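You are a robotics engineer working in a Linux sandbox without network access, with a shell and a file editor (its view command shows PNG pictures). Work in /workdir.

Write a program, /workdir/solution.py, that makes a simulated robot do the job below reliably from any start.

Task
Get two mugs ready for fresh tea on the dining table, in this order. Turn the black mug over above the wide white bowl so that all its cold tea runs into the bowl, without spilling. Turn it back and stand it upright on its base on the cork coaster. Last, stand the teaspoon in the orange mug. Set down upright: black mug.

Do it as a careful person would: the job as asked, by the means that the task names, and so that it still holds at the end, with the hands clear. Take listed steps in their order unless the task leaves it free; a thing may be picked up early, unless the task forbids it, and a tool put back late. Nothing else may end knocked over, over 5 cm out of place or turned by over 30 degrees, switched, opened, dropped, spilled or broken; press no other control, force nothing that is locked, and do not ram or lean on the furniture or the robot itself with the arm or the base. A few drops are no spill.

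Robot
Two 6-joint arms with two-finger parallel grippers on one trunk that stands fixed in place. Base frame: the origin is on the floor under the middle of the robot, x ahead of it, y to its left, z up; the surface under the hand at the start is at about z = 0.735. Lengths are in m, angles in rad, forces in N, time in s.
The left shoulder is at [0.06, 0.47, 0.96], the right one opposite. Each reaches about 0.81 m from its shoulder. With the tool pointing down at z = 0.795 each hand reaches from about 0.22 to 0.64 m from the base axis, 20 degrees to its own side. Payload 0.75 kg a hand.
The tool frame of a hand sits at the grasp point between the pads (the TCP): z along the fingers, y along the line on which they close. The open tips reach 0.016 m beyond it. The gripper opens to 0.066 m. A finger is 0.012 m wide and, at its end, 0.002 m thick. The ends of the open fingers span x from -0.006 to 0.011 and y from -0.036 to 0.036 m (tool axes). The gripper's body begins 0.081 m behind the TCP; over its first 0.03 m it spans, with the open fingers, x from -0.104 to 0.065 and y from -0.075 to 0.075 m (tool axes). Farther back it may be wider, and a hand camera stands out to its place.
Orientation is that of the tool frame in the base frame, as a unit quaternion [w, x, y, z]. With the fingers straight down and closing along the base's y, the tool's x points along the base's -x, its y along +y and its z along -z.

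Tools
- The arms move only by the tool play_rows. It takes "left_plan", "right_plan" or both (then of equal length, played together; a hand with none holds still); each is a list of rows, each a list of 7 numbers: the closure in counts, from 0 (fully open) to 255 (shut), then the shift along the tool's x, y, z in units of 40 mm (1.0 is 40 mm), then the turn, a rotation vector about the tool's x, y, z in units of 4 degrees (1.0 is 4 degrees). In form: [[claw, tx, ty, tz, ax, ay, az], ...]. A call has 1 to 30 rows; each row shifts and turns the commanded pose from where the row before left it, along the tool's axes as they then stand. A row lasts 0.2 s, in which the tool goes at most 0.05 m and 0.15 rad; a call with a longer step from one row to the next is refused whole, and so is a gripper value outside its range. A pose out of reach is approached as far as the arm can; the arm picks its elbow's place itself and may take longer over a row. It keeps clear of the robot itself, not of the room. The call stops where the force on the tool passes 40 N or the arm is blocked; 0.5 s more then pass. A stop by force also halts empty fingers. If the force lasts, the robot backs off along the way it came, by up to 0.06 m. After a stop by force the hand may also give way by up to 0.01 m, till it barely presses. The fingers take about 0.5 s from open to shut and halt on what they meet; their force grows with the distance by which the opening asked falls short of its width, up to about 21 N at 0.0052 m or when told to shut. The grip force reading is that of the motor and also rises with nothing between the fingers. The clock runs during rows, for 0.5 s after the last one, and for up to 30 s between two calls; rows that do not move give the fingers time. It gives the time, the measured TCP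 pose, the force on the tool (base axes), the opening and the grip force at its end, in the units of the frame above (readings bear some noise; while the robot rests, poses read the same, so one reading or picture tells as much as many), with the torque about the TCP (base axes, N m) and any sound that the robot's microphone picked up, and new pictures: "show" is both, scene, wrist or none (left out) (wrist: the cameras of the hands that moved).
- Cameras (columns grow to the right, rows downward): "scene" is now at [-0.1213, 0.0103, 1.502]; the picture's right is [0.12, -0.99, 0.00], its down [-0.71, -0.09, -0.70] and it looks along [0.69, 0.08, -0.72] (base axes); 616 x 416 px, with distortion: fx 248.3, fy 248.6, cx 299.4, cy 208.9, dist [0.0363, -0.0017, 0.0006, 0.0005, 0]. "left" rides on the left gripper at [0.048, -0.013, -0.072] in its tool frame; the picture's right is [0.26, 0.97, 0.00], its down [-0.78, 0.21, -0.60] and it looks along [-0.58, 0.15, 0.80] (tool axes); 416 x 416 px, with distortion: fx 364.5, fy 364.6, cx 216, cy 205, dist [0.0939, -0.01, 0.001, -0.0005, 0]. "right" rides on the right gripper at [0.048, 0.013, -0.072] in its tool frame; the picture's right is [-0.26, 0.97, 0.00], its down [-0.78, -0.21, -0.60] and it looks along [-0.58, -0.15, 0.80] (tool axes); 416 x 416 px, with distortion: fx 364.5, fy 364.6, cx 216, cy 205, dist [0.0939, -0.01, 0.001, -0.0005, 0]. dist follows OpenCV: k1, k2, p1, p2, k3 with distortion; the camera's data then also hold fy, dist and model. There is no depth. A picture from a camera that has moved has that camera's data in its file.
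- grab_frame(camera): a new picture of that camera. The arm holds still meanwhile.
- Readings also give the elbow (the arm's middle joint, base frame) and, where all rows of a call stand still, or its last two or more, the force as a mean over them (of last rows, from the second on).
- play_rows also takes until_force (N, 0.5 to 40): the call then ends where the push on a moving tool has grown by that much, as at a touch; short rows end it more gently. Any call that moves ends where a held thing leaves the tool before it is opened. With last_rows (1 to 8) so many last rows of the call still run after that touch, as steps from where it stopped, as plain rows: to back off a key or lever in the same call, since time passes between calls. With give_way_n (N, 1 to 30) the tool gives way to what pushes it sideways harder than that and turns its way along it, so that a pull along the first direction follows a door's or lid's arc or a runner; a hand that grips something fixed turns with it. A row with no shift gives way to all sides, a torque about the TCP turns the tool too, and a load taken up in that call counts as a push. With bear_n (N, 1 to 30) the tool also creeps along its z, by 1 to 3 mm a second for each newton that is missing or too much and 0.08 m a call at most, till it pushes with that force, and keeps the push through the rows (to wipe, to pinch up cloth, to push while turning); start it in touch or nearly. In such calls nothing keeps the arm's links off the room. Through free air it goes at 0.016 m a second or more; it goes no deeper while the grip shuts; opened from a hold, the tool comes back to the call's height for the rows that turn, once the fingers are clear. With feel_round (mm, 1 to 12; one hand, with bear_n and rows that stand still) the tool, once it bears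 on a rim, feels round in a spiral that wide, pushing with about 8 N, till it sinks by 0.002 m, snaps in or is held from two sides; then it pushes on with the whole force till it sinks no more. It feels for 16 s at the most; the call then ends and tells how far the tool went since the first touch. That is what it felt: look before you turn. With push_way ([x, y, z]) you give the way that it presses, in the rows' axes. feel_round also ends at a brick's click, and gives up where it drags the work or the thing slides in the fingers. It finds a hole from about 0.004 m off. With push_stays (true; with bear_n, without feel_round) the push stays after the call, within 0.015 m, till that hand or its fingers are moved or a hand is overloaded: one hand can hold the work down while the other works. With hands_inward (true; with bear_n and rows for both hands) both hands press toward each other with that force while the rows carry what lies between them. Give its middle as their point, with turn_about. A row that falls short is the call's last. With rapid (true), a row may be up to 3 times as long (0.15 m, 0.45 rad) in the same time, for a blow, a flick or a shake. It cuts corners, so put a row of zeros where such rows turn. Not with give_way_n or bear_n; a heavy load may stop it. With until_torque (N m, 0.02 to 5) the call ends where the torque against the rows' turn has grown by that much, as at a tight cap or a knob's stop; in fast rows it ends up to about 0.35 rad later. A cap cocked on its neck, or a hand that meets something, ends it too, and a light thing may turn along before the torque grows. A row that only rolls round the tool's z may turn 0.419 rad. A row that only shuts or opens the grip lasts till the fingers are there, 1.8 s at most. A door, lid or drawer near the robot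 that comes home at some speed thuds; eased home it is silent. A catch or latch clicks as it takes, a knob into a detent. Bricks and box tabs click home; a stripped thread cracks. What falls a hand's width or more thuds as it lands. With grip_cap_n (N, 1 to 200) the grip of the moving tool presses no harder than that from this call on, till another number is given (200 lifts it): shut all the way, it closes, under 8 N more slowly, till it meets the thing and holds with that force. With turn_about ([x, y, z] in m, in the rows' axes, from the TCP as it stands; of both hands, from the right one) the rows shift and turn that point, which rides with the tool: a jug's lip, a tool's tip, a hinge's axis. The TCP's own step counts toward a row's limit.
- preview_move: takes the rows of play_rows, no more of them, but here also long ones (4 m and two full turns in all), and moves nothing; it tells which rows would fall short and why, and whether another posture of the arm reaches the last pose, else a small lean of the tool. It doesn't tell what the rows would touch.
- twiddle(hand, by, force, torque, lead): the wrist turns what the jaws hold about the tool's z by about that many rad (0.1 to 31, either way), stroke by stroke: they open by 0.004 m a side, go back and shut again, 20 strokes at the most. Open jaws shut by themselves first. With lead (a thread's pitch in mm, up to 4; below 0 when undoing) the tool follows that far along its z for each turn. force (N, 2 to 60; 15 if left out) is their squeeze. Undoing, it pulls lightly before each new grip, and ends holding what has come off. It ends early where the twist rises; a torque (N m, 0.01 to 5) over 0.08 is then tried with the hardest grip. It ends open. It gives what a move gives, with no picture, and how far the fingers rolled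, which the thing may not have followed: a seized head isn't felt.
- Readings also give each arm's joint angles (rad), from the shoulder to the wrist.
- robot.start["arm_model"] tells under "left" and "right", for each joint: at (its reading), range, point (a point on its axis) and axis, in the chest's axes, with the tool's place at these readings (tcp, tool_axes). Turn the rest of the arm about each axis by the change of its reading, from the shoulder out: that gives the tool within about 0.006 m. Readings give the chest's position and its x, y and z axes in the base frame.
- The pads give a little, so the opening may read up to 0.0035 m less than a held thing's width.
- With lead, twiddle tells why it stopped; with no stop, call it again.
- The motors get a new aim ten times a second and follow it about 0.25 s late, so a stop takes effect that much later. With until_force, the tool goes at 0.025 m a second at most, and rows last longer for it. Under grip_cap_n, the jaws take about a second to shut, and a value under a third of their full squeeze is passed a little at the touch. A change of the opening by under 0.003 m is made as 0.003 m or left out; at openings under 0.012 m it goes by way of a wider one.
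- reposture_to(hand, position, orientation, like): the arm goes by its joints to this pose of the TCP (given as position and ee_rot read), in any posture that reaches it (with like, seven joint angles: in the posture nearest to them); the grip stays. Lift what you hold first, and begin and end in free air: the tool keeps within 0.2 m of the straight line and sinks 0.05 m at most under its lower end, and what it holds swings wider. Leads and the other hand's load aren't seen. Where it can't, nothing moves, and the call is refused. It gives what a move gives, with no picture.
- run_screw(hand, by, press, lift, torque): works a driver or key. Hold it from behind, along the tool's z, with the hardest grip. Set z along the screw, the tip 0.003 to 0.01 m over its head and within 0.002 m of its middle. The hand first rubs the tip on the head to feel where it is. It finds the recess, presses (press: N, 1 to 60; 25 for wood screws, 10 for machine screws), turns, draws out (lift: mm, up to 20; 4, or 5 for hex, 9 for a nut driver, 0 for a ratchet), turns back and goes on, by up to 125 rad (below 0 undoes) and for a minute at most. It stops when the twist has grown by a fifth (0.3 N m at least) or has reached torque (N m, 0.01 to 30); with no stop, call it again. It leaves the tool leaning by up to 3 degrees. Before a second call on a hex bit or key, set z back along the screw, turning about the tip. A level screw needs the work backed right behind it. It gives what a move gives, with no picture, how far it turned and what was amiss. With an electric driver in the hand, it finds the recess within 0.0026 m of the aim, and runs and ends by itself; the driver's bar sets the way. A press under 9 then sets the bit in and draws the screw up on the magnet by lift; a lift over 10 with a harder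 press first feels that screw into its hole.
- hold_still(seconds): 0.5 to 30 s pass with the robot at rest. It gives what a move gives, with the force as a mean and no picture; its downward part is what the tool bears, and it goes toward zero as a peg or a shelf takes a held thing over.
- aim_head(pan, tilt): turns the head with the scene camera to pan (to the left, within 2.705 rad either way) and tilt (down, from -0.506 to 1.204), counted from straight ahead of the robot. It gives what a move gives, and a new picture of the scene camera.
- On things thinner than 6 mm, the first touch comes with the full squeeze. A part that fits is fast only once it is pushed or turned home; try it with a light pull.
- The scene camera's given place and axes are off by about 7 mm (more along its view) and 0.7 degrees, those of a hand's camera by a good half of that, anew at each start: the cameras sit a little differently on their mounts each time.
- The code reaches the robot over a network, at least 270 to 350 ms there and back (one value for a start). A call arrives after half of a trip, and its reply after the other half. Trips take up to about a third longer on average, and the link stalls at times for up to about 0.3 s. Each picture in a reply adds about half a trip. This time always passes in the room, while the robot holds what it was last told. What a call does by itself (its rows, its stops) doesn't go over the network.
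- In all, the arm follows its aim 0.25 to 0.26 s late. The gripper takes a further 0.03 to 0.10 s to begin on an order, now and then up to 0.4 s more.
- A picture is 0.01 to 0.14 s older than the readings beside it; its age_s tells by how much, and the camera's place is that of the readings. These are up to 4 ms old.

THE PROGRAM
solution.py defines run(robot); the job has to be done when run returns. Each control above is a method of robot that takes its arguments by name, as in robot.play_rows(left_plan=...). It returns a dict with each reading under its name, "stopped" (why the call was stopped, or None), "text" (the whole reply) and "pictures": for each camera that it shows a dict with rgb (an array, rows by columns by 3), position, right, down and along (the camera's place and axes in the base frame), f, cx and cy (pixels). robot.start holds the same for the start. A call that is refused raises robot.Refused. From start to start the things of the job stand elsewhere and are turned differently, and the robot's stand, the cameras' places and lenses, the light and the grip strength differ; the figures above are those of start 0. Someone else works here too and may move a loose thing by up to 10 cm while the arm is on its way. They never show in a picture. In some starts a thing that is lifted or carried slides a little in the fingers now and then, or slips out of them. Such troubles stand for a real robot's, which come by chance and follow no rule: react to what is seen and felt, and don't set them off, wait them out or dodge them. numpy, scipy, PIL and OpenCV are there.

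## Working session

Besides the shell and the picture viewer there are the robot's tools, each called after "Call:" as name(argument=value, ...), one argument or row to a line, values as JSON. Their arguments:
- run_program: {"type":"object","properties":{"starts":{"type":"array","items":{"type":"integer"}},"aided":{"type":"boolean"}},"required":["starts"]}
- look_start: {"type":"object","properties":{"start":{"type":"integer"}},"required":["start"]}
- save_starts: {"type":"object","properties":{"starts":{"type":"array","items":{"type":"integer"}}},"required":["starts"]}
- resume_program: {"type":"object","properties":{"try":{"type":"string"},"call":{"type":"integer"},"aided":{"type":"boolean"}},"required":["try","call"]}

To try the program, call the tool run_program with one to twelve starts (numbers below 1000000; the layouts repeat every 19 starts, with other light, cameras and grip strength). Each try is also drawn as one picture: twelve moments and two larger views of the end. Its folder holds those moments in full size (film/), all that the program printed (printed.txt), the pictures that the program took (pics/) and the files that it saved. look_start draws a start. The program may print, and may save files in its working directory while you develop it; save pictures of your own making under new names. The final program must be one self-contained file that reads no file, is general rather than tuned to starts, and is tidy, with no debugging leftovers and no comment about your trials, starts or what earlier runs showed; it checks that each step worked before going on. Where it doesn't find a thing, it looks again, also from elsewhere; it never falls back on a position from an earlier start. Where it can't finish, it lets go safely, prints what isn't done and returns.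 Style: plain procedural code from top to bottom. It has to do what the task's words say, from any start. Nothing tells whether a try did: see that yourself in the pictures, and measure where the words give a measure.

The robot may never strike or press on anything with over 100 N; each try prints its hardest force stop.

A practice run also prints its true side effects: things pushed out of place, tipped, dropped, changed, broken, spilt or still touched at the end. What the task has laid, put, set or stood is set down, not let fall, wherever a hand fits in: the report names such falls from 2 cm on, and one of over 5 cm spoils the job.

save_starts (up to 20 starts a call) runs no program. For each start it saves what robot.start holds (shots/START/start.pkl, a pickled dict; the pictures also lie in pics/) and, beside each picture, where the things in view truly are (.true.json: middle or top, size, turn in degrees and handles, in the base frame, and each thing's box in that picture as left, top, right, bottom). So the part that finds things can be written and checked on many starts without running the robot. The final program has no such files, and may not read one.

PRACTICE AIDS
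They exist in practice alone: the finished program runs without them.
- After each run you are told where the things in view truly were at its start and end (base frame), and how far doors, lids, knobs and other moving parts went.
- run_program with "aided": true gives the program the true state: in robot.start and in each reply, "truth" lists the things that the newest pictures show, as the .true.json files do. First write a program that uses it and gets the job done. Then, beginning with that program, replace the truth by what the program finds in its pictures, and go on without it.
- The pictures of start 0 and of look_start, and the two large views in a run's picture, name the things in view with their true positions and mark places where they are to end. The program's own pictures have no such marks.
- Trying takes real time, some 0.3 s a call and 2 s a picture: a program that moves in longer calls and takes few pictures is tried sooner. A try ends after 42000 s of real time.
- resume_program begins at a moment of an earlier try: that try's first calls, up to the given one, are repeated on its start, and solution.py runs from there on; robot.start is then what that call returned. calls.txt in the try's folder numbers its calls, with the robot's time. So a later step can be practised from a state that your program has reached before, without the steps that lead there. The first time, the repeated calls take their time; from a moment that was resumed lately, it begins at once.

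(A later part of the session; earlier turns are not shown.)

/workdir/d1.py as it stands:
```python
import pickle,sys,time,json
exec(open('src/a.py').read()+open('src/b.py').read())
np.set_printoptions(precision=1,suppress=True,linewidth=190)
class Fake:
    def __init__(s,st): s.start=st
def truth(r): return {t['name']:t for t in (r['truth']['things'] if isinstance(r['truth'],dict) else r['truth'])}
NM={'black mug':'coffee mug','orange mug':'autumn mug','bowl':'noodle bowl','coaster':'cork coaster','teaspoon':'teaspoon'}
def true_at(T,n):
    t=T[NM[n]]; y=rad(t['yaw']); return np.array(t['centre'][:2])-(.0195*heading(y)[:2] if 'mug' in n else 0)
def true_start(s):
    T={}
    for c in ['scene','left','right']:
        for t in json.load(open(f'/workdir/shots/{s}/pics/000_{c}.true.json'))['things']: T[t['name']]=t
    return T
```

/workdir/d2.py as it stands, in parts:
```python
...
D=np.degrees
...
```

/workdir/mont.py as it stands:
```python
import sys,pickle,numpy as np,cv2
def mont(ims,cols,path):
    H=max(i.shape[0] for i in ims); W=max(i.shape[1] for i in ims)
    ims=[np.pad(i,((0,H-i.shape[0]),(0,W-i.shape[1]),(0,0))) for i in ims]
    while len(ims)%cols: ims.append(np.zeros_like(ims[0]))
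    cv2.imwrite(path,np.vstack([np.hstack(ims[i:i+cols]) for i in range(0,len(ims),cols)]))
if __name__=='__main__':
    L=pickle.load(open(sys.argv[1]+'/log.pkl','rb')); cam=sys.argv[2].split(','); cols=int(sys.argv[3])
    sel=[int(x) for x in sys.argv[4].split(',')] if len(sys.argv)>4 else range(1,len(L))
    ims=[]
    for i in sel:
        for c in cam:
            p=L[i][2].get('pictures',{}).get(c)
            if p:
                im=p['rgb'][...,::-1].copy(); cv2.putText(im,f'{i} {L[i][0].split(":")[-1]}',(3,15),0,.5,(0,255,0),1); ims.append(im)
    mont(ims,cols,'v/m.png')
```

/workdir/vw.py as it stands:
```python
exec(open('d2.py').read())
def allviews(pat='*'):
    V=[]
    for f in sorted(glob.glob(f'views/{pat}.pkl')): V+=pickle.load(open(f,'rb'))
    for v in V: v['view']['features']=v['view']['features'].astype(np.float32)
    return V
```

```bash
cd /workdir; cat src/c.py src/d.py
```

```text
# ---------------------------------------------------------------- moving

def play(hand, poses):
    """Command a hand through poses, given as its readings would give them."""
    arm = S[hand]
    p, R = arm["aim"]
    rows, aims = [], []
    for p2, R2 in poses:
        turn = to_vector(R.T @ R2)
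        count = int(max(np.linalg.norm(p2 - p) / 0.045, np.linalg.norm(turn) / 0.14)) + 1
        for i in range(count):
            shift = (R @ to_matrix(turn * i / count)).T @ (p2 - p) / count
            rows.append([arm["claw"]] + np.r_[shift / 0.04, turn / count / rad(4)].tolist())
            aims.append((p + (p2 - p) * (i + 1) / count, R @ to_matrix(turn * (i + 1) / count)))
        p, R = p2, R2
    for i in range(0, len(rows), 30):
        call("play_rows", **{hand + "_plan": rows[i:i + 30]})
        if S["reply"]["stopped"]:
            arm.update(aim=read_pose(hand), sag=np.zeros(6), lean=np.zeros(6))
            raise RuntimeError(f"the {hand} arm was stopped ({S['reply']['stopped']})")
        arm["aim"] = aims[i:i + 30][-1]


def set_claw(hand, claw):
    S[hand]["claw"] = claw
    play(hand, [S[hand]["aim"]] * 3)


def follow(hand, path, learn=True):
    """Take the joints along a path, commanding ahead of it by their sag and play. The sag is learnt at the end."""
    arm = S[hand]
    before, poses = joints(hand), []
    for q in path:
        arm["lean"] = np.clip(arm["lean"] + (q - before) / 0.005, -1, 1)
        poses.append(forward(hand, np.clip(q - arm["offset"] + arm["sag"] + PLAY * arm["lean"], LOWEST + 0.02, HIGHEST - 0.02)))
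        before = q
    play(hand, poses)
    if learn:
        arm["sag"] = np.clip(arm["sag"] + np.clip(path[-1] - joints(hand), -0.03, 0.03), -0.09, 0.09)


def relax(hand):
    """Stop pushing, and stay in place."""
    S[hand]["lean"] = np.zeros(6)
    follow(hand, [joints(hand)], learn=False)


def joint_path(hand, poses):
    """The joint angles for a list of poses, without jumps from the present ones."""
    path = [joints(hand)]
    for p, R in poses:
        path.append(path[-1] + wrap(joints_for(hand, p, R) - path[-1]))
    return path[1:]


def between(start, end, speed):
    """Poses on the straight way from one pose to another, speed (m) or a tenth of a radian apart."""
    (p, R), (p2, R2) = start, end
    turn = to_vector(R.T @ R2)
    count = int(max(np.linalg.norm(p2 - p) / speed, np.linalg.norm(turn) / 0.1)) + 1
    return [(p + (p2 - p) * t, R @ to_matrix(turn * t)) for t in np.arange(1, count + 1) / count]


def bearing(hand, at):
    return np.arctan2(at[1] - SHOULDER[hand][1], at[0] - SHOULDER[hand][0])


def wrist_from_shoulder(hand, p, R):
    return p - R[:, 2] * HAND - S[hand]["shift"] - SHOULDER[hand]


def reach_of(hand, p, R):
    return np.linalg.norm(wrist_from_shoulder(hand, p, R))


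def within_reach(hand, p, R, limit=EASY_REACH):
    """The position p, drawn level toward the shoulder until the wrist is within the limit."""
    wrist = wrist_from_shoulder(hand, p, R)
    level = np.hypot(wrist[0], wrist[1])
    excess = max(0, level - np.sqrt(max(limit ** 2 - wrist[2] ** 2, 0.01)))
    return p - np.r_[wrist[:2], 0] / level * excess


def above(hand, p, R, height):
    """The position at a height above p, drawn in where the arm would have to stretch farther than for p."""
    return within_reach(hand, p + UP * height, R, max(EASY_REACH, reach_of(hand, p, R)))


def go_straight(hand, p, R, speed=0.025, within=0.01):
    """Move in a straight line, and make up for what the soft joints fall short."""
    path = joint_path(hand, between(pose(hand), (p, R), speed))
    follow(hand, path)
    for _ in range(3):
        if np.linalg.norm(pose(hand)[0] - p) < within:
            break
        follow(hand, path[-1:])


def swing(hand, p, R):
    """Go to a pose by turning all joints evenly; for long ways high above the table."""
    start, end = joints(hand), joints_for(hand, p, R)
    count = int(abs(end - start).max() / 0.12) + 1
    follow(hand, [start + (end - start) * t for t in np.arange(1, count + 1) / count])


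def rise(hand, height):
    p, R = pose(hand)
    if p[2] < height - 0.015:
        go_straight(hand, above(hand, p, R, height - p[2]), R, 0.02, 0.02)


def lower_to_touch(hand, p, R, beyond):
    """Go down in short steps toward a pose, and at most beyond it, until the hand is held up and its push grows."""
    free = 8.0
    for z in np.arange(pose(hand)[0][2] - 0.0025, p[2] - beyond, -0.0025):
        before = pose(hand)[0][2]
        follow(hand, joint_path(hand, [(np.r_[p[:2], z], R)]), learn=False)
        push = S["reply"][hand + "_ft_force"][2]
        if before - pose(hand)[0][2] > 0.0015:
            free = min(push, 9.0)
        elif push > free + 3.5:
            relax(hand)
            return
    raise RuntimeError(f"the {hand} hand did not touch down")


def loaded(hand):
    return len(S[hand]["load"]) > 0


def grips(hand):
    """Whether the shut fingers bear on something."""
    return 0.002 < opening(hand) < 0.02 and S["reply"][hand + "_grasp_force"] > 8


def check_grip(hand):
    if not grips(hand):
        raise RuntimeError(f"the {hand} hand has no grip")


def release(hand, way):
    """Open the fingers half way, and move off."""
    S[hand]["load"] = NOTHING
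    set_claw(hand, 130)
    p, R = pose(hand)
    go_straight(hand, p + way, R, 0.012, 0.03)


def park(hand):
    """Take a hand up and out of the scene camera's view. The mug stays upright, and an empty hand opens."""
    rise(hand, 1.0)
    if hand == "left" and loaded(hand):
        follow(hand, list(np.linspace(joints(hand), np.r_[0, joints(hand)[1:]], 20)[1:]))
    else:
        S[hand]["claw"] = 255 if loaded(hand) else 0
        swing(hand, SHOULDER[hand] + [0.21, 0.0, 0.19], tool_axes(0, np.pi / 2))


def watch(hand, at):
    """Point the empty hand's camera at a place, from that hand's own side."""
    azimuth = bearing(hand, at)
    R = tool_axes(azimuth, rad(72))
    out = np.clip(np.linalg.norm((at - SHOULDER[hand])[:2]) - 0.38, 0.2, 0.42)
    rise(hand, 1.0)
    swing(hand, SHOULDER[hand] + out * heading(azimuth) + UP * 0.055, R)


# ---------------------------------------------------------------- rating poses

def clearance(balls, ignore=None):
    """How far each sphere is from the mugs and the bowl on the table, and from the robot's own platform."""
    x, y, z, r = np.moveaxis(balls, -1, 0)
    gap = np.maximum(x - 0.18, z - 0.84)
    for name in tall_things():
        if name != ignore:
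            at, (radius, height) = S["things"][name]["at"], SIZE[name]
            aside = np.hypot(x - at[0], y - at[1]) - radius - (0.04 if "mug" in name else 0)
            over = z - at[2] - height
            gap = np.minimum(gap, np.where((aside > 0) & (over > 0), np.hypot(aside, over), np.maximum(aside, over)))
    return gap - r


def crowding(hand, p, R, ignore=None, width=0.035):
    """A cost for the hand coming near anything. The clutter's height isn't known, so it is taken to widen upward."""
    balls = placed(hand_balls(width), p, R)
    cells = (balls[:, :2] - CLUTTER_AREA[::2]).T / 0.01
    clutter = ndimage.map_coordinates(S["clutter"], cells, order=1, mode="nearest") - balls[:, 3] - 0.3 * (balls[:, 2] - TABLE)
    gap = min(clearance(balls, ignore).min(), (balls[8:, 2] - balls[8:, 3]).min() - TABLE)
    return (max(0, 0.025 - gap) / 0.008) ** 2 + (max(0, 0.04 - clutter.min()) / 0.035) ** 2


def strain(hand, p, R, limit=EASY_REACH):
    """A cost for an arm stretched beyond the limit, a straight wrist and joints near their ends."""
    q = joints_for(hand, p, R) - S[hand]["offset"]
    room = np.minimum(q - LOWEST, HIGHEST - q).min()
    return ((max(0, reach_of(hand, p, R) - limit) / 0.012) ** 2 + (max(0, rad(25) - q[4]) / rad(4)) ** 2
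            + (max(0, rad(12) - room) / rad(2)) ** 2)


# ---------------------------------------------------------------- looking

def search(name):
    """Find a thing: with the scene camera, again with the hands out of the way, then from elsewhere."""
    if find(name, [scene_view()]):
        return S["things"][name]
    for hand in HANDS:
        park(hand)
    for pan in (0.3, -0.3, 0.0):
        call("aim_head", pan=pan, tilt=0.87)
        if find(name, [scene_view()]):
            return S["things"][name]
    for hand in HANDS:
        if not loaded(hand):
            for x, y in ((0.33, 0.25), (0.33, 0.05), (0.48, 0.05), (0.48, 0.22)):
                swing(hand, np.array([x, -SENSE[hand] * y, 1.06]), tool_axes(0, rad(105)))
                thing = find(name, [wrist_view(hand)])
                if thing:
                    break
            park(hand)
            if thing:
                return thing
    raise RuntimeError(f"the {name} was not found")


def place_of(name):
    return (S["things"].get(name) or search(name))["at"]


def still_there(name, views, shift, turn=np.pi):
    """Look at a thing again, note its place, and tell whether that is the same as before."""
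    before = S["things"][name]
    now = find(name, views, near=True) or find(name, views)
    if not now:
        del S["things"][name]
        raise RuntimeError(f"the {name} is out of sight")
    return np.linalg.norm(now["at"] - before["at"]) <= shift and abs(wrap(now.get("angle", 0) - before.get("angle", 0))) <= turn


def survey():
    for hand in HANDS:
        wrist_view(hand)
        park(hand)
    call("aim_head", pan=0.0, tilt=0.87)
    for name in ("bowl", "black mug", "orange mug", "coaster", "teaspoon"):
        search(name)
    map_clutter(scene_view())


# ---------------------------------------------------------------- holding the black mug

PINCH_PITCH = rad(65)
PINCH_DEPTH = 0.027


def pinch_pose(at, azimuth, side):
    """The left hand's pose with the rim of the mug at `at` between its fingers; side 1 is the mug's left."""
    R = tool_axes(azimuth, PINCH_PITCH, np.pi)
    tip = at + side * 0.036 * heading(azimuth + np.pi / 2) + 0.008 * heading(azimuth) + UP * (SIZE["black mug"][1] - PINCH_DEPTH)
    return tip - R @ FINGERTIP, R


def pinch_azimuths(at, side):
    """The wrist has the roll to turn the mug over only if the hand points off the arm's plane, away from the pinch."""
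    return bearing("left", at) - side * rad(np.arange(15, 165, 5))


def choose_pinch(mug):
    options = []
    for side in (1, -1):
        for azimuth in pinch_azimuths(mug["at"], side):
            p, R = pinch_pose(mug["at"], azimuth, side)
            handle = abs(wrap(mug["angle"] - azimuth - side * np.pi / 2))
            cost = strain("left", p, R, EASY_REACH - 0.01) + crowding("left", p, R, "black mug") + (2.5 if side < 0 else 0)
            cost += (max(0, rad(70) - handle) / rad(10)) ** 2 + (max(0, handle - rad(115)) / rad(35)) ** 2
            cost += (abs(wrap(azimuth - bearing("left", mug["at"]))) / rad(100)) ** 2
            options.append((cost, azimuth, side))
    return min(options)[1:]


def note_hold(base, up, handle):
    """Remember how the mug sits in the left hand, from the place of its base and the ways of its axis and handle."""
    p, R = pose("left")
    base, up, handle = R.T @ (base - p), R.T @ up, R.T @ handle
    S["hold"].update(base=base, up=up, handle=handle)
    S["left"]["load"] = np.array([np.r_[base + up * 0.026, 0.047], np.r_[base + up * 0.066, 0.047],
                                  np.r_[base + up * 0.05 + handle * 0.052, 0.03]])


def measure_hold(views):
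    """See how the mug has swung and slid in the fingers."""
    hold, (p, R) = S["hold"], pose("left")
    turn, base = match_held_mug(views, p + R @ FINGERTIP / 2, p + R @ hold["base"], R @ hold["up"])
    note_hold(base, turn @ R @ hold["up"], turn @ R @ hold["handle"])


def pick_up_mug():
    search("black mug")
    for _ in range(5):
        mug = S["things"]["black mug"]
        azimuth, side = choose_pinch(mug)
        p, R = pinch_pose(mug["at"], azimuth, side)
        rise("left", 0.95)
        swing("left", above("left", p, R, 0.15), R)
        if still_there("black mug", both_views("left"), 0.012, rad(12)):
            mug = S["things"]["black mug"]
            p, R = pinch_pose(mug["at"], azimuth, side)
            go_straight("left", p + UP * 0.05, R, within=0.004)
            if still_there("black mug", both_views("left"), 0.008):
                break
    else:
        raise RuntimeError("the black mug does not stay in one place")
    at = S["things"]["black mug"]["at"]
    p, R = pinch_pose(at, azimuth, side)
    S["left"]["claw"] = 130
    go_straight("left", p + UP * 0.04, R, within=0.003)
    go_straight("left", p, R, 0.008, 0.005)
    set_claw("left", 255)
    check_grip("left")
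    S["hold"] = dict(side=side, taken_from=at)
    note_hold(at, UP, heading(mug["angle"]))
    del S["things"]["black mug"]
    S["left"]["sag"][1] -= rad(1)
    p, R = pose("left")
    go_straight("left", p + UP * 0.04, R, 0.01, 0.008)
    check_grip("left")


def carry(p, R):
    """Bring the upright mug to a pose, its base well above the bowl's rim on the way."""
    height = TABLE + 0.2
    limit = max(EASY_REACH, reach_of("left", p, R))
    rise("left", height)
    check_grip("left")
    poses = between(pose("left"), (np.r_[p[:2], max(p[2], height)], R), 0.025)
    follow("left", joint_path("left", [(within_reach("left", p2, R2, limit), R2) for p2, R2 in poses]))
    check_grip("left")
    go_straight("left", p, R, 0.02, 0.006)
    check_grip("left")


# ---------------------------------------------------------------- emptying the black mug

def pour_poses(bowl, azimuth, early, reach):
    """Poses that turn the mug over with its lip above the bowl, the mug's tilt in each, and their cost.

    The hand rolls by half a turn while it swings from pointing down to pointing up. The more of that
    swing comes early, the farther the lip gets. While the tea runs, the arm may stretch to reach.
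    """
    hold, (radius, height) = S["hold"], SIZE["black mug"]
    balls = np.r_[hand_balls(0.006), S["left"]["load"]]
    heights = np.arange(0.82, 1.12, 0.004)
    axes, places, tilts, limits = [], [], [], []
    for t in np.linspace(0, 1, 49):
        pitch = np.interp(t, [0, 0.3, 0.65, 1], [PINCH_PITCH, PINCH_PITCH * (0.8 - 0.4 * early), 0, rad(-48)])
        R = tool_axes(azimuth, pitch, np.pi + hold["side"] * np.pi * t)
        up = R @ hold["up"]
        tilt = np.arccos(np.clip(up[2], -1, 1))
        limit = np.interp(tilt, rad([20, 50, 85, 115]), [EASY_REACH, reach, reach, EASY_REACH])
        lip = R @ hold["base"] + up * height + up * (radius * up[2] + 0.008) / max(np.sin(tilt), 0.6)
        p = within_reach("left", np.r_[bowl[:2] - lip[:2], 0.92], R, limit)
        trial = placed(balls, np.r_[p[:2], 0], R) + heights[:, None, None] * np.r_[UP, 0]
        gaps = np.minimum(clearance(trial), trial[..., 2] - trial[..., 3] - TABLE - 0.015).min(1)
        places.append(np.r_[bowl[:2] - lip[:2], heights[np.argmax(gaps > 0.026)]])
        axes.append(R)
        tilts.append(tilt)
        limits.append(limit)
    places = np.array(places)
    places[:, 2] = ndimage.gaussian_filter1d(ndimage.maximum_filter1d(places[:, 2], 3), 1.5, mode="nearest")

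    # The shoulder must keep off its stop, and it must not have to lift the stretched arm.
    poses, miss, shoulder = [], 0, np.inf
    for place, R, tilt, limit in list(zip(places, axes, tilts, limits))[::-1]:
        p = within_reach("left", place, R, limit)
        stretched = reach_of("left", p, R) > EASY_REACH + 0.002
        while joints_for("left", p, R)[1] > min(HIGHEST[1] - rad(8), shoulder - rad(0.2) if stretched else np.inf):
            p = within_reach("left", p + UP * 0.001, R, limit)
        shoulder = joints_for("left", p, R)[1]
        if rad(55) < tilt < rad(125):
            miss = max(miss, np.linalg.norm((p - place)[:2]))
        poses.insert(0, (p, R))
    cost = (max(0, miss - 0.02) / 0.012) ** 2 + (reach - EASY_REACH) / 0.006 + early
    return poses, np.array(tilts), cost + max(strain("left", p, R, reach) for p, R in poses)


def choose_pour(bowl):
    options = [pour_poses(bowl, bearing("left", bowl) - S["hold"]["side"] * rad(off), early, EASY_REACH + more)
               for off in (20, 25, 30, 40) for early in (0, 1) for more in (0, 0.015, 0.03)]
    return min(options, key=lambda option: option[2])[:2]


def turn_back():
    """Turn the left hand upright again, a little above the poses by which it was turned over."""
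    if S.get("turned_by"):
        R = pose("left")[1]
        reached = np.argmin([np.linalg.norm(to_vector(R.T @ R2)) for _, R2 in S["turned_by"]])
        back = [(within_reach("left", p + UP * 0.02, R2), R2) for p, R2 in S["turned_by"][reached::-1]]
        for i in range(0, len(back), 17):
            follow("left", joint_path("left", back[i:i + 17]))
        S["turned_by"] = None


def empty_mug():
    if not loaded("left"):
        pick_up_mug()
    watch("right", place_of("bowl"))
    for _ in range(4):
        poses, tilts = choose_pour(S["things"]["bowl"]["at"])
        carry(*poses[0])
        if still_there("bowl", both_views("right"), 0.012):
            break
    else:
        raise RuntimeError("the bowl does not stay in one place")
    S["turned_by"] = poses
    marks = [0] + [int(np.argmax(tilts > rad(angle))) for angle in (22, 45, 80, 112, 140)] + [len(poses) - 1]
    for start, end in zip(marks, marks[1:]):
        stretch = poses[start + 1:end + 1]
        if rad(60) < tilts[end] < rad(125):
            stretch = [step for pair in zip(poses[start:], stretch) for step in between(*pair, 0.005)] + stretch[-1:] * 3
        follow("left", joint_path("left", stretch))
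        check_grip("left")
        if tilts[end] < rad(60) and not still_there("bowl", both_views("right"), 0.025):
            raise RuntimeError("the bowl has been moved")
    call("hold_still", seconds=1.5)
    turn_back()
    check_grip("left")
    if not shows_tea(both_views("right"), S["things"]["bowl"]["at"]):
        raise RuntimeError("no tea shows in the bowl")


# ---------------------------------------------------------------- standing the black mug on the coaster

def stand_pose(at, azimuth, share):
    """The left hand's pose that stands the mug at `at`, making up for that share of its tilt in the fingers."""
    R = tool_axes(azimuth, PINCH_PITCH, np.pi)
    R = to_matrix(share * np.cross(R @ S["hold"]["up"], UP)) @ R
    tilt = np.arccos(min((R @ S["hold"]["up"])[2], 1))
    return at + UP * 0.036 * np.sin(tilt) - R @ S["hold"]["base"], R


def choose_stand(at):
    options = []
    for i, azimuth in enumerate(pinch_azimuths(at, S["hold"]["side"])[:18]):
        for share in (1, 0.75, 0.5, 0.25, 0):
            p, R = stand_pose(at, azimuth, share)
            gap = clearance(placed(S["left"]["load"], p, R)).min()
            tilt = np.arccos(min((R @ S["hold"]["up"])[2], 1))
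            cost = strain("left", p, R, 0.555) + crowding("left", p, R) + (max(0, 0.02 - gap) / 0.008) ** 2
            options.append((cost + (tilt / rad(7)) ** 2 + 0.02 * i, azimuth, share))
    return min(options)[1:]


def set_mug_down(at, azimuth, share):
    p, R = stand_pose(at, azimuth, share)
    go_straight("left", p + UP * 0.018, R, 0.015, 0.003)
    check_grip("left")
    lower_to_touch("left", p, R, 0.025)
    S["things"]["black mug"] = dict(at=at)
    release("left", UP * 0.06)


def put_mug_on_coaster():
    watch("right", place_of("coaster"))
    for _ in range(4):
        top = S["things"]["coaster"]["at"] + UP * SIZE["coaster"][1]
        p, R = stand_pose(top, *choose_stand(top))
        carry(above("left", p, R, 0.11), R)
        views = both_views("right")
        measure_hold(views)
        if still_there("coaster", views, 0.012):
            azimuth, share = choose_stand(top)
            p, R = stand_pose(top, azimuth, share)
            go_straight("left", above("left", p, R, 0.11), R)
            go_straight("left", p + UP * 0.045, R, 0.015, 0.005)
            check_grip("left")
            views = both_views("right")
            measure_hold(views)
            if still_there("coaster", views, 0.012):
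                return set_mug_down(S["things"]["coaster"]["at"] + UP * SIZE["coaster"][1], azimuth, share)
    raise RuntimeError("the coaster does not stay in one place")


def stand_mug():
    for tolerance in (0.011, 0.015, 0.022):
        if not loaded("left"):
            pick_up_mug()
        put_mug_on_coaster()
        park("left")
        views = both_views("right")
        still_there("black mug", views, tolerance)
        find("coaster", views)
        if np.linalg.norm((S["things"]["black mug"]["at"] - S["things"]["coaster"]["at"])[:2]) < tolerance:
            return
    raise RuntimeError("the black mug is not on the middle of the coaster")
```

```bash
cd /workdir; cat src/e.py src/dev.py mk.sh; cat sp.py; cat t44.py; cat mkviews.py
```

```text
# ---------------------------------------------------------------- standing the teaspoon in the orange mug

def spoon_grip_pose(spoon, lean, roll):
    """The right hand's pose with its fingertips on the table beside the handle's end, leaning away from the spoon's bowl."""
    R = tool_axes(spoon["angle"], np.pi / 2 - lean, roll)
    tip = spoon["at"] - heading(spoon["angle"]) * (SPOON_HALF - 0.016) + UP * 0.006 * np.sin(lean)
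    return tip - R @ FINGERTIP, R


def spoon_in_hand(spoon, p, R):
    """The tip of the spoon's bowl and the spoon's direction, in the frame of the hand that takes it."""
    way = heading(spoon["angle"])
    return dict(tip=R.T @ (spoon["at"] + way * SPOON_HALF + UP * 0.007 - p), way=R.T @ way, taken_at=(p, R))


def choose_insertion(held):
    """A cost, and the right hand's pose that holds the spoon a little aslant in the orange mug, down at its floor."""
    at = S["things"]["orange mug"]["at"]
    lean = np.arcsin(held["way"][2])
    options = []
    for azimuth in bearing("right", at) + rad(np.arange(-90, 31, 10)):
        for slant in rad([12, 20]):
            R = tool_axes(azimuth, lean + slant, 0 if held["way"][0] > 0 else np.pi)
            p = at + UP * 0.01 - heading(azimuth) * 0.05 * np.tan(slant) - R @ held["tip"]
            cost = sum(strain("right", p + UP * z, R) + crowding("right", p + UP * z, R, "orange mug", 0.02) for z in (0, 0.12))
            options.append((cost + ((lean + slant - rad(40)) / rad(20)) ** 2, p, R))
    return min(options, key=lambda option: option[0])


def choose_spoon_grip(spoon):
    options = []
    for lean in rad([5, 15, 25]):
        for roll in (0, np.pi):
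            p, R = spoon_grip_pose(spoon, lean, roll)
            cost = sum(strain("right", p + UP * z, R) + crowding("right", p + UP * z, R) for z in (0, 0.08))
            options.append((cost + choose_insertion(spoon_in_hand(spoon, p, R))[0], lean, roll))
    return min(options)[1:]


def pick_up_spoon():
    search("teaspoon")
    for _ in range(5):
        spoon = S["things"]["teaspoon"]
        lean, roll = choose_spoon_grip(spoon)
        p, R = spoon_grip_pose(spoon, lean, roll)
        rise("right", 1.0)
        swing("right", above("right", p, R, 0.28), R)
        wrist_view("right")
        go_straight("right", p + UP * 0.14, R)
        if still_there("teaspoon", both_views("right"), 0.012, rad(15)):
            p, R = spoon_grip_pose(S["things"]["teaspoon"], lean, roll)
            go_straight("right", p + UP * 0.04, R, within=0.004)
            if still_there("teaspoon", both_views("right"), 0.008, rad(10)):
                break
    else:
        raise RuntimeError("the teaspoon does not stay in one place")
    spoon = S["things"]["teaspoon"]
    p, R = spoon_grip_pose(spoon, lean, roll)
    S["right"]["claw"] = 110
    go_straight("right", p + UP * 0.008, R, 0.01, 0.003)
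    lower_to_touch("right", p, R, 0.02)
    set_claw("right", 255)
    check_grip("right")
    held = S["spoon"] = spoon_in_hand(spoon, *pose("right"))
    S["right"]["load"] = np.array([np.r_[held["tip"] - held["way"] * back, 0.015] for back in np.linspace(0.015, 0.115, 5)])
    go_straight("right", p + UP * 0.05, R, 0.01)
    check_grip("right")


def stand_spoon():
    park("right")
    watch("left", search("orange mug")["at"])
    before = wrist_view("left")
    if not loaded("right"):
        pick_up_spoon()
    for _ in range(4):
        rise("right", 1.03)
        check_grip("right")
        _, p, R = choose_insertion(S["spoon"])
        swing("right", within_reach("right", p + UP * 0.19 - R[:, 2] * [0.08, 0.08, 0], R), R)
        go_straight("right", p + UP * 0.125, R, within=0.004)
        check_grip("right")
        if still_there("orange mug", both_views("left"), 0.006):
            break
    else:
        raise RuntimeError("the orange mug does not stay in one place")
    go_straight("right", p + UP * 0.05, R, 0.012, 0.004)
    go_straight("right", p, R, 0.008, 0.004)
    check_grip("right")
    release("right", -R[:, 2] * 0.07 + UP * 0.01)
    park("right")
    if not shows_spoon(before, wrist_view("left"), S["things"]["orange mug"]["at"]):
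        raise RuntimeError("the teaspoon does not show in the orange mug")


# ---------------------------------------------------------------- the job

def recover():
    """After a trouble: keep what is still firmly held, open the other fingers, and take the hands up."""
    call("hold_still", seconds=1.5)
    for hand in HANDS:
        relax(hand)
        if not (loaded(hand) and grips(hand)):
            S[hand]["load"] = NOTHING
            set_claw(hand, min(S[hand]["claw"], 110))
    turn_back()
    for hand in HANDS:
        if loaded(hand):
            rise(hand, TABLE + 0.2)
        else:
            park(hand)


def put_everything_down():
    """Put what is still held back where it was taken from, and take the hands away."""
    recover()
    if loaded("left"):
        at = S["hold"]["taken_from"]
        azimuth, share = choose_stand(at)
        p, R = stand_pose(at, azimuth, share)
        carry(above("left", p, R, 0.11), R)
        set_mug_down(at, azimuth, share)
        park("left")
    if loaded("right"):
        p, R = S["spoon"]["taken_at"]
        rise("right", 1.03)
        swing("right", above("right", p, R, 0.28), R)
        go_straight("right", p + UP * 0.02, R, 0.02, 0.004)
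        lower_to_touch("right", p, R, 0.02)
        release("right", UP * 0.06)
        park("right")


def attempt(step):
    """Do a step, and after a trouble begin it again. Tell whether it got done."""
    for tries in range(5):
        try:
            if tries:
                recover()
            step()
            return True
        except (RuntimeError, S["robot"].Refused) as trouble:
            print("Trouble:", trouble)
    return False


def run(robot):
    begin(robot)
    steps = [(survey, "find the things"), (empty_mug, "empty the black mug into the bowl"),
             (stand_mug, "stand the black mug on the coaster"), (stand_spoon, "stand the teaspoon in the orange mug")]
    while steps and attempt(steps[0][0]):
        steps.pop(0)
    if not attempt(put_everything_down):
        print("The hands could not be taken away.")
    print("Not done: " + "; ".join(words for _, words in steps) if steps else "The job is done.")


import pickle, sys, copy, traceback
_run = run
class _Spy:
    def __init__(s, robot):
        s._r = robot; s.start = robot.start; s.Refused = robot.Refused; s.log = [dict(name='start', kw={}, r=robot.start, where='')]
    def __getattr__(s, name):
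        f = getattr(s._r, name)
        def call(**kw):
            fr = sys._getframe(2); names = []
            while fr and fr.f_code.co_name != 'run': names.append(f'{fr.f_code.co_name}'); fr = fr.f_back
            st = {k: copy.deepcopy(S[k]) for k in ("things", "hold", "origin", "spoon", "clutter") if k in S}
            for h in HANDS: st[h] = {k: copy.deepcopy(v) for k, v in S[h].items() if k not in ('camera', 'brightest', 'sightings')}
            r = f(**kw)
            s.log.append(dict(name=name, kw=kw, r=r, S=st, where='>'.join(names[::-1])))
            return r
        return call
def run(robot):
    spy = _Spy(robot)
    try: _run(spy)
    except Exception: traceback.print_exc(file=sys.stdout)
    finally:
        print('calls', len(spy.log), 't', S['reply'].get('t'))
        pickle.dump(spy.log, open('log.pkl', 'wb'))
mkdev() { cat src/{a,b,c,d,e}.py src/dev.py > solution.py; }
mkfinal() { cat src/{a,b,c,d,e}.py > solution.py; }
P=dict(hid=0.2,dark=1,er=0,res=0,lo=.25,sc=.3,side=.7,gt=.3,win=.025)
def match_spoon(views, area, step, angles):
    margin, height = round(0.08 / step), 0.006
    table = plane(grown(area, margin * step), TABLE, step)
    points = table + UP * height
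    steel, foreign, total = 0.01*P.get('hs',.2), 0.01*P['hid'], 0.01
    for view in views:
        light, red, yellow, seen = features_at([view], points).transpose(2, 0, 1)
        for name in tall_things():
            seen = seen * (1 - covered(view, name, S["things"][name]["at"], points))
        if P['er']:
            k=2*round(P['er']/step)+1; seen=cv2.erode(seen,np.ones((k,k),np.uint8))
        rays = points - view["position"]
        white = whiteness(points - rays * height / rays[..., 2:]).astype(np.float32)
        shade = cv2.medianBlur(np.clip(128 + 100 * light, 0, 255).astype(np.uint8), 2 * round(P['win'] / step) + 1) / np.float32(100) - 1.28
        grey = np.clip(1.3 - (abs(red) + abs(yellow)) / P['gt'], 0, 1) * (1 - white + white * np.clip(abs(light - shade) / P['sc'] - P['lo'], 0, 1))
        dark = {0:0,1:(-light - 0.5) / 0.4,2:(shade-light-.4)/.4,3:(-light - 0.9) / 0.4}[P['dark']]
        weight = seen * (np.float32(view['f']/250) / np.linalg.norm(rays,axis=-1).astype(np.float32))**P['res']
        steel = steel + weight * grey
        foreign = foreign + weight * np.maximum(grey, np.clip(np.maximum(dark, (yellow - 0.08) / 0.1), 0, 1))
        total = total + weight
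    steel, foreign = steel / total, foreign / total
    places = []
    for angle in angles:
        inside, left, right = spoon_shapes(angle, step)
        left, right = cv2.filter2D(foreign, -1, left), cv2.filter2D(foreign, -1, right)
        scores = cv2.filter2D(steel, -1, inside) - P['side'] * np.maximum(left, right) - (1-P['side']) * np.minimum(left, right)
        if EX is not None:
            d=table[...,:2]-EX[0]; u=heading(EX[1])[:2]; al=np.clip(d@u,-.09,.09); scores=np.where(np.linalg.norm(d-al[...,None]*u,axis=-1)<.04,-1,scores)
        places.append(dict(best_place("teaspoon", scores, table, margin), angle=angle))
    return max(places, key=lambda place: place["score"])
exec(open('vw.py').read()+open('sp.py').read())
import multiprocessing as mp
cv2.setNumThreads(1)
V=allviews(); n='teaspoon'; C=[]
for k,v in enumerate(V):
    if n not in v['true'] or v['cam']!='scene': continue
    w=v['where']; prev=V[k-1] if V[k-1]['run']==v['run'] and V[k-1]['i']==v['i']-1 and V[k-1]['cam']=='right' else None
    if w=='start': kind='start'
    elif v['i']==4 or 'pick_up_spoon>search' in w: kind='survey'
    elif 'pick_up_spoon' in w and prev: kind='pick'
    else: continue
    if kind=='start' and k%3: continue
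    if v['run']=='014_start5' and v['i']>250: continue
    C.append((kind,v,([prev['view']] if kind=='pick' else [])+[v['view']]))
def ev(a):
    global EX
    par,j=a; P.update(par); kind,v,views=C[j]
    S['origin']=v['origin']; S['things']={m:dict(at=np.r_[a,TABLE]) for m,(a,y) in v['true'].items() if m!=n}; at,yaw=v['true'][n]; yaw+=np.pi/2
    EX=None; t=match_spoon(views,around(at,.012),STEP,yaw+rad(np.arange(-6,6.1,1.5))); e=np.linalg.norm(t['at'][:2]-at)*1e3; ea=D(wrap(t['angle']-yaw))
    r=match_spoon(views,around(at,.03),.002,yaw+np.pi+rad(np.arange(-5,5.1,5)))
    EX=(at,yaw); f=match_spoon(views,around(at,.13) if kind=='pick' else (.22,.7,-.54,.16),.002,rad(np.arange(0,360,10)))
    return t['score'],e,abs(ea),f['score'],t['score']-r['score'],*f['at'][:2]
P0=dict(P)
with mp.Pool(2) as pool:
  for par in eval(sys.argv[1]):
    R=np.array(pool.map(ev,[({**P0,**par},j) for j in range(len(C))])); print(par)
    for k in('survey','start','pick'):
        J=[j for j,c in enumerate(C) if c[0]==k]; a=R[J]
        with np.printoptions(precision=2): print('  ',k,len(J),'true',np.percentile(a[:,0],[0,10,50]),'false',np.percentile(a[:,3],[50,90,100]),'err',np.percentile(a[:,1],[50,90,100]).round(1),'ang',np.percentile(a[:,2],[90,100]).round(),'flip',np.percentile(a[:,4],[0,10]))
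        if len(sys.argv)>2:
            for j in sorted(J,key=lambda j:R[j,0])[:3]+sorted(J,key=lambda j:-R[j,3])[:3]: print('      ',C[j][1]['run'],C[j][1]['i'],' '.join('%.2f'%x for x in R[j]))
# cache of views with true places (in the program's frame)
exec(open('d2.py').read())
import os
def slim(v): return {k:(x.astype(np.float16) if k in('features','clear') else x) for k,x in v.items()}
def standing(T):
    o={}
    for n in NM:
        t=T.get(NM[n])
        if t and (t['tilt']<3 and t['foot_top_z'][0]<.743 and (n!='teaspoon' or t['centre'][2]<.745)): o[n]=(true_at(T,n),rad(t['yaw']))
    return o
os.makedirs('views',exist_ok=True)
for d in sorted(glob.glob('runs/'+sys.argv[1]+'*')) if sys.argv[1]!='shots' else []:
    L=pickle.load(open(d+'/log.pkl','rb')); T={**truth(L[0]['r']),**truth(L[4]['r'])}
    st=L[5]['S']; off=np.median([(st['things'][n]['at'][:2]-true_at(T,n)) for n in NM],0); out=[]
    for i,l in enumerate(L):
        T={**T,**(truth(l['r']) if l['r'].get('truth') else {})}
        if i<4 or not l['r'].get('pictures'): continue
        restore(L,i)
        for c in l['r']['pictures']:
            if c=='scene': v=scene_view()
            else:
                p,R=pose(c); arm=S[c]; cam=camera_of(l['r']['pictures'][c]); cam=dict(cam,position=p+R@arm['mount'],axes=R@arm['camera']['axes'])
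                if opening(c)<.0645: continue
                cam=align_to_cloth(cam,3) or cam; R=cam['axes']@arm['camera']['axes'].T; p=cam['position']-R@arm['mount']
                v=make_view(cam,np.r_[placed(hand_balls(opening(c))[:8],p,R),arm_balls(OTHER[c])])
            out.append(dict(run=d[5:],i=i,cam=c,where=l['where'].replace('attempt>',''),view=slim(v),origin=S['origin'],true={n:(a+off,y) for n,(a,y) in standing(T).items()},T=T,off=off))
    pickle.dump(out,open(f'views/{d[5:]}.pkl','wb')); print(d,len(out),end='; ')
if sys.argv[1]=='shots':
  out=[]
  for s in sorted(int(x) for x in os.listdir('shots')):
    begin(Fake(pickle.load(open(f'shots/{s}/start.pkl','rb')))); T=true_start(s); v=scene_view()
    E=[]
    for n in ('bowl','coaster','orange mug'):
        if NM[n] in T:
            r=find_round(n,[v],around(true_at(T,n),.04),TABLE); E.append((r['score'],r['at'][:2]-true_at(T,n)))
    off=np.median([e for sc,e in E if sc>.78] or [max(E,key=lambda e:e[0])[1]],0)
    out.append(dict(run=f'shot{s}',i=0,cam='scene',where='start',view=slim(v),origin=S['origin'],true={n:(a+off,y) for n,(a,y) in standing(T).items()},T=T,off=off))
  pickle.dump(out,open('views/shots.pkl','wb'))
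```

```bash
cd /workdir; ls views runs; time python t44.py "[dict(dark=3,hid=.6,er=.006,res=1),dict(dark=2,hid=.6,er=.006,res=1),dict(dark=1,hid=.6,er=.006,res=1)]" v
```

```text
runs:
002_start0
003_start0
004_start0
005_start7
006_start1
006_start11
006_start12
006_start16
007_start0
008_start0
009_start0
009_start1
009_start2
009_start3
010_start3
011_start3
012_start10
012_start11
012_start12
012_start13
012_start2
012_start3
012_start4
012_start5
012_start6
012_start7
012_start8
012_start9
014_start11
014_start2
014_start5
014_start7

views:
009_start0.pkl
009_start1.pkl
009_start2.pkl
009_start3.pkl
012_start10.pkl
012_start11.pkl
012_start12.pkl
012_start13.pkl
012_start2.pkl
012_start3.pkl
012_start4.pkl
012_start5.pkl
012_start6.pkl
012_start7.pkl
012_start8.pkl
012_start9.pkl
014_start11.pkl
014_start2.pkl
014_start5.pkl
014_start7.pkl
shots.pkl
{'dark': 3, 'hid': 0.6, 'er': 0.006, 'res': 1}
   survey 32 true [0.3  0.37 0.58] false [0.22 0.3  0.31] err [2.2 4.2 5.1] ang [3. 3.] flip [0.08 0.09]
       014_start5 138 0.30 1.00 1.50 0.30 0.08 0.26 -0.51
       014_start5 210 0.32 1.00 3.00 0.30 0.09 0.26 -0.51
       014_start5 236 0.34 1.00 3.00 0.30 0.09 0.26 -0.51
       014_start5 141 0.36 0.00 1.50 0.31 0.12 0.26 -0.51
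       014_start5 210 0.32 1.00 3.00 0.30 0.09 0.26 -0.51
       014_start5 236 0.34 1.00 3.00 0.30 0.09 0.26 -0.51
   start 13 true [0.41 0.44 0.51] false [0.22 0.27 0.29] err [2.8 4.9 6.1] ang [3. 3.] flip [0.08 0.09]
       shot104 0 0.41 2.83 1.50 0.20 0.12 0.42 -0.22
       shot119 0 0.43 1.00 0.00 0.27 0.09 0.25 -0.51
       shot101 0 0.46 5.10 1.50 0.28 0.08 0.25 -0.47
       shot5 0 0.47 1.00 1.50 0.29 0.12 0.26 -0.51
       shot101 0 0.46 5.10 1.50 0.28 0.08 0.25 -0.47
       shot119 0 0.43 1.00 0.00 0.27 0.09 0.25 -0.51
   pick 38 true [0.16 0.44 0.56] false [0.16 0.23 0.29] err [3.2 5.  8.1] ang [2. 3.] flip [0.   0.12]
       014_start5 119 0.16 8.06 3.00 0.29 0.00 0.42 -0.40
       014_start5 167 0.43 2.00 0.00 0.15 0.11 0.38 -0.35
       014_start5 149 0.43 2.00 0.00 0.15 0.10 0.38 -0.35
       014_start5 119 0.16 8.06 3.00 0.29 0.00 0.42 -0.40
       014_start2 75 0.73 2.83 0.00 0.25 0.18 0.26 -0.37
       014_start2 72 0.67 2.83 0.00 0.24 0.19 0.26 -0.37
{'dark': 2, 'hid': 0.6, 'er': 0.006, 'res': 1}
   survey 32 true [0.3  0.37 0.57] false [0.27 0.34 0.35] err [2.2 4.2 5.1] ang [3. 3.] flip [0.08 0.09]
       014_start5 138 0.30 1.00 1.50 0.34 0.08 0.23 -0.17
       014_start5 210 0.32 1.00 3.00 0.35 0.09 0.23 -0.17
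       014_start5 236 0.34 1.00 3.00 0.34 0.09 0.23 -0.17
       012_start4 4 0.55 0.00 3.00 0.35 0.17 0.23 -0.13
       014_start5 141 0.36 0.00 1.50 0.35 0.12 0.23 -0.17
       014_start5 210 0.32 1.00 3.00 0.35 0.09 0.23 -0.17
   start 13 true [0.41 0.44 0.51] false [0.27 0.32 0.34] err [2.8 4.9 6.1] ang [3. 3.] flip [0.08 0.09]
       shot104 0 0.41 2.83 1.50 0.27 0.12 0.62 -0.54
       shot119 0 0.43 1.00 0.00 0.31 0.09 0.22 -0.41
       shot101 0 0.46 5.10 1.50 0.28 0.08 0.25 -0.47
       shot5 0 0.47 1.00 1.50 0.34 0.12 0.22 0.13
       shot113 0 0.65 3.16 0.00 0.33 0.15 0.67 -0.54
       shot119 0 0.43 1.00 0.00 0.31 0.09 0.22 -0.41
   pick 38 true [0.16 0.44 0.55] false [0.17 0.26 0.29] err [2.9 4.5 8.1] ang [2. 3.] flip [0.   0.11]
       014_start5 119 0.16 8.06 3.00 0.29 0.00 0.42 -0.40
       014_start5 167 0.43 2.00 0.00 0.16 0.11 0.38 -0.35
       014_start5 149 0.43 2.00 0.00 0.16 0.10 0.38 -0.35
       014_start2 75 0.72 2.83 0.00 0.29 0.19 0.21 -0.46
       014_start2 72 0.66 2.83 0.00 0.29 0.19 0.21 -0.46
       014_start5 119 0.16 8.06 3.00 0.29 0.00 0.42 -0.40
{'dark': 1, 'hid': 0.6, 'er': 0.006, 'res': 1}
   survey 32 true [0.26 0.34 0.56] false [0.2  0.24 0.24] err [2.2 3.6 5.1] ang [3. 3.] flip [0.07 0.09]
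       014_start5 138 0.26 1.00 1.50 0.21 0.07 0.29 -0.32
       014_start5 210 0.30 1.00 1.50 0.21 0.09 0.29 -0.32
       014_start5 236 0.33 1.00 1.50 0.21 0.09 0.29 -0.32
       014_start2 67 0.57 2.00 1.50 0.24 0.21 0.26 -0.37
       014_start2 4 0.59 2.00 1.50 0.24 0.21 0.26 -0.37
       012_start2 4 0.59 2.24 1.50 0.24 0.21 0.26 -0.37
   start 13 true [0.39 0.43 0.51] false [0.2  0.23 0.25] err [2.  4.8 6.1] ang [2. 2.] flip [0.08 0.09]
       shot104 0 0.39 3.61 1.50 0.20 0.11 0.42 -0.22
       shot119 0 0.43 1.00 0.00 0.18 0.09 0.28 -0.31
       shot101 0 0.45 5.10 1.50 0.22 0.08 0.26 -0.37
       shot110 0 0.66 6.08 1.50 0.25 0.21 0.50 -0.32
       shot2 0 0.51 3.16 1.50 0.24 0.19 0.26 -0.37
       shot116 0 0.62 2.00 1.50 0.22 0.23 0.26 -0.38
   pick 38 true [0.08 0.34 0.53] false [0.15 0.22 0.29] err [2.8 4.  9.4] ang [2. 3.] flip [0.  0.1]
       014_start5 119 0.08 9.43 3.00 0.29 0.00 0.42 -0.40
       014_start5 167 0.31 2.24 0.00 0.14 0.10 0.38 -0.35
       014_start5 149 0.31 2.24 0.00 0.14 0.08 0.38 -0.35
       014_start5 119 0.08 9.43 3.00 0.29 0.00 0.42 -0.40
       014_start2 75 0.70 2.83 0.00 0.24 0.19 0.26 -0.37
       014_start2 72 0.64 2.83 1.50 0.23 0.19 0.26 -0.37
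real	1m54.747s
user	3m17.897s
sys	0m9.297s
```

```bash
cd /workdir; cat vw.py; cat d2.py; cat > t45.py <<'E'
exec(open('vw.py').read())
V=allviews()
seen=set()
for v in V:
    if v['where']=='start' and 'teaspoon' in v['true']:
        print(v['run'],{n:(np.round(a,2).tolist(),round(D(y))) for n,(a,y) in v['true'].items()}) if int(v['run'][4:])<19 else None
ims=[]
for v in V:
    if v['run']=='014_start5' and v['i'] in (4,118,119,138,148,149): ims.append(cv2.resize(v['view']['rgb'],None,fx=1,fy=1)); print(v['i'],v['cam'],v['where'])
H=max(i.shape[0] for i in ims)
row=lambda L:np.hstack([np.pad(i,((0,0),(0,616-i.shape[1]),(0,0))) for i in L])
cv2.imwrite('tmp.png',np.vstack([row(ims[:3]),row(ims[3:6])])[...,::-1])
E
python t45.py
```

```text
exec(open('d2.py').read())
def allviews(pat='*'):
    V=[]
    for f in sorted(glob.glob(f'views/{pat}.pkl')): V+=pickle.load(open(f,'rb'))
    for v in V: v['view']['features']=v['view']['features'].astype(np.float32)
    return V
exec(open('d1.py').read()+''.join(open(f'src/{c}.py').read() for c in 'cde'))
import copy,glob
from mont import mont
D=np.degrees
def load(d): return pickle.load(open(glob.glob(f'runs/{d}*')[0]+'/log.pkl','rb'))
def restore(L,i):
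    """state as it was when reply i came in"""
    begin(Fake(L[0]['r'])); st=copy.deepcopy(L[min(i+1,len(L)-1)]['S'])
    for h in HANDS: S[h].update(st.pop(h))
    S.update(st); r={}
    for l in L[:i+1]: r={**r,**l['r']}
    S['reply']=r
def listing(L,a=1,b=None):
    for i,l in list(enumerate(L))[a:b]:
        restore(L,i); h='right' if 'right_plan' in l['kw'] else 'left'; p,R=pose(h); r=S['reply']
        print(i,f"{r['t']:.1f}",l['name'][:4],l['kw'].get('camera',len(l['kw'].get(h+'_plan',[]))),l['where'].replace('>follow>play','').replace('>picture_of',''),h[0],p*1e3,'w',r[h+'_grip_width'],'F',np.array(r[h+'_ft_force']),'sag',D(S[h]['sag']),r['stopped'] or '')
def pics(L,sel=None,cams=('scene','left','right'),cols=5):
    ims=[]
    for i,l in enumerate(L):
        if sel is not None and i not in sel: continue
        for c in cams:
            p=l['r'].get('pictures',{}).get(c)
            if p:
                im=p['rgb'][...,::-1].copy()
                if c=='scene': im=cv2.resize(im[50:330,160:440],(416,416))
                cv2.putText(im,f"{i} {l['where'].split('>')[0]}",(3,15),0,.5,(0,255,0),1); ims.append(im)
    mont(ims,cols,'v/m.png')
def moves(L,tol=.003):
    last={}
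    for i,l in enumerate(L):
        if not l['r'].get('truth'): continue
        for n,t in truth(l['r']).items():
            c=np.array(t['centre'])
            if n in last and n not in('coffee mug',) and np.linalg.norm(c-last[n][1])>tol: print('   moved',n,'between',last[n][0],i,(c-last[n][1])*1e3,'yaw',last[n][2],t['yaw'],l['where'])
            last[n]=(i,c,t['yaw'])
def inhand(L):
    T0=truth(L[0]['r'])
    for i,l in enumerate(L):
        if i==0 or not l['r'].get('truth') or 'hold' not in l['S'] or len(l['S']['left']['load'])==0: continue
        t=truth(l['r']).get('coffee mug')
        if not t: continue
        restore(L,i); p,R=pose('left'); off=np.r_[S['things']['bowl']['at'][:2]-true_at(T0,'bowl'),0]
        print('   ',i,l['where'].split('>')[0],'centre',R.T@(t['centre']+off-p)*1e3,'handle',R.T@(t['handles'][0]+off-p)*1e3,'tilt',t['tilt'],'model',D(np.arccos((R@S['hold']['up'])[2])).round(),'low',t['foot_top_z'][0])
shot0 {'black mug': ([0.46, 0.15], -170), 'orange mug': ([0.49, -0.2], 16), 'bowl': ([0.42, -0.01], -172), 'coaster': ([0.5, 0.3], -117), 'teaspoon': ([0.36, -0.29], -7)}
shot1 {'black mug': ([0.47, 0.21], -50), 'orange mug': ([0.51, -0.19], 16), 'bowl': ([0.44, -0.02], 1), 'coaster': ([0.62, 0.26], 110), 'teaspoon': ([0.37, -0.24], -29)}
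shot2 {'black mug': ([0.34, -0.03], 151), 'orange mug': ([0.58, -0.29], 116), 'bowl': ([0.54, -0.06], -109), 'coaster': ([0.54, 0.22], 15), 'teaspoon': ([0.33, -0.35], 61)}
shot3 {'black mug': ([0.32, 0.18], -134), 'orange mug': ([0.54, -0.21], -102), 'bowl': ([0.49, -0.02], -172), 'coaster': ([0.55, 0.16], -156), 'teaspoon': ([0.37, -0.29], -51)}
shot4 {'black mug': ([0.53, 0.25], -24), 'orange mug': ([0.64, -0.18], 162), 'bowl': ([0.56, 0.0], -9), 'coaster': ([0.59, 0.38], 1), 'teaspoon': ([0.39, -0.13], -162)}
shot5 {'black mug': ([0.37, 0.06], 157), 'orange mug': ([0.65, -0.23], -170), 'bowl': ([0.6, 0.06], 176), 'coaster': ([0.49, 0.29], -132), 'teaspoon': ([0.45, -0.3], 163)}
shot6 {'black mug': ([0.39, 0.13], 43), 'orange mug': ([0.53, -0.27], 173), 'bowl': ([0.44, -0.08], -88), 'coaster': ([0.56, 0.3], -67), 'teaspoon': ([0.41, -0.42], -40)}
shot7 {'black mug': ([0.31, 0.12], 106), 'orange mug': ([0.55, -0.19], -164), 'bowl': ([0.49, 0.04], 0), 'coaster': ([0.62, 0.27], 176), 'teaspoon': ([0.35, -0.26], -56)}
shot8 {'black mug': ([0.39, 0.15], 74), 'orange mug': ([0.62, -0.19], -148), 'bowl': ([0.51, -0.02], 171), 'coaster': ([0.55, 0.17], -116), 'teaspoon': ([0.3, -0.33], -164)}
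shot9 {'black mug': ([0.4, 0.15], 132), 'orange mug': ([0.63, -0.23], 113), 'bowl': ([0.43, -0.03], -71), 'coaster': ([0.56, 0.16], -62), 'teaspoon': ([0.46, -0.29], -17)}
shot10 {'black mug': ([0.36, 0.13], -150), 'orange mug': ([0.57, -0.24], -72), 'bowl': ([0.56, -0.04], 26), 'coaster': ([0.55, 0.18], -59), 'teaspoon': ([0.32, -0.32], -167)}
shot11 {'black mug': ([0.41, 0.22], -73), 'orange mug': ([0.58, -0.25], 24), 'bowl': ([0.43, -0.01], 80), 'coaster': ([0.68, 0.25], 25), 'teaspoon': ([0.41, -0.29], 3)}
shot12 {'black mug': ([0.37, 0.16], -110), 'orange mug': ([0.61, -0.22], -130), 'bowl': ([0.56, 0.0], -79), 'coaster': ([0.51, 0.39], 173), 'teaspoon': ([0.32, -0.13], 94)}
shot13 {'black mug': ([0.31, 0.18], -34), 'orange mug': ([0.55, -0.23], -12), 'bowl': ([0.47, -0.03], 15), 'coaster': ([0.62, 0.29], -86), 'teaspoon': ([0.34, -0.29], 67)}
shot14 {'black mug': ([0.43, 0.2], -148), 'orange mug': ([0.6, -0.24], 14), 'bowl': ([0.45, -0.02], 167), 'coaster': ([0.62, 0.31], 117), 'teaspoon': ([0.4, -0.24], 153)}
shot15 {'black mug': ([0.32, 0.14], -139), 'orange mug': ([0.61, -0.24], 8), 'bowl': ([0.54, 0.03], 159), 'coaster': ([0.49, 0.32], -132), 'teaspoon': ([0.43, -0.28], -95)}
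shot16 {'black mug': ([0.3, 0.14], 38), 'orange mug': ([0.49, -0.21], -85), 'bowl': ([0.52, -0.02], -73), 'coaster': ([0.56, 0.2], -93), 'teaspoon': ([0.34, -0.17], 173)}
shot17 {'black mug': ([0.35, 0.26], -151), 'orange mug': ([0.62, -0.23], 163), 'bowl': ([0.39, -0.01], 160), 'coaster': ([0.61, 0.29], -126), 'teaspoon': ([0.4, -0.2], -137)}
shot18 {'black mug': ([0.33, 0.21], -8), 'orange mug': ([0.57, -0.19], 166), 'bowl': ([0.41, 0.02], 5), 'coaster': ([0.58, 0.34], 115), 'teaspoon': ([0.39, -0.23], -131)}
4 scene survey
118 right stand_spoon>pick_up_spoon>both_views>wrist_view>picture_of
119 scene stand_spoon>pick_up_spoon>both_views>scene_view>picture_of
138 scene stand_spoon>pick_up_spoon>search>scene_view>picture_of
148 right stand_spoon>pick_up_spoon>both_views>wrist_view>picture_of
149 scene stand_spoon>pick_up_spoon>both_views>scene_view>picture_of
```

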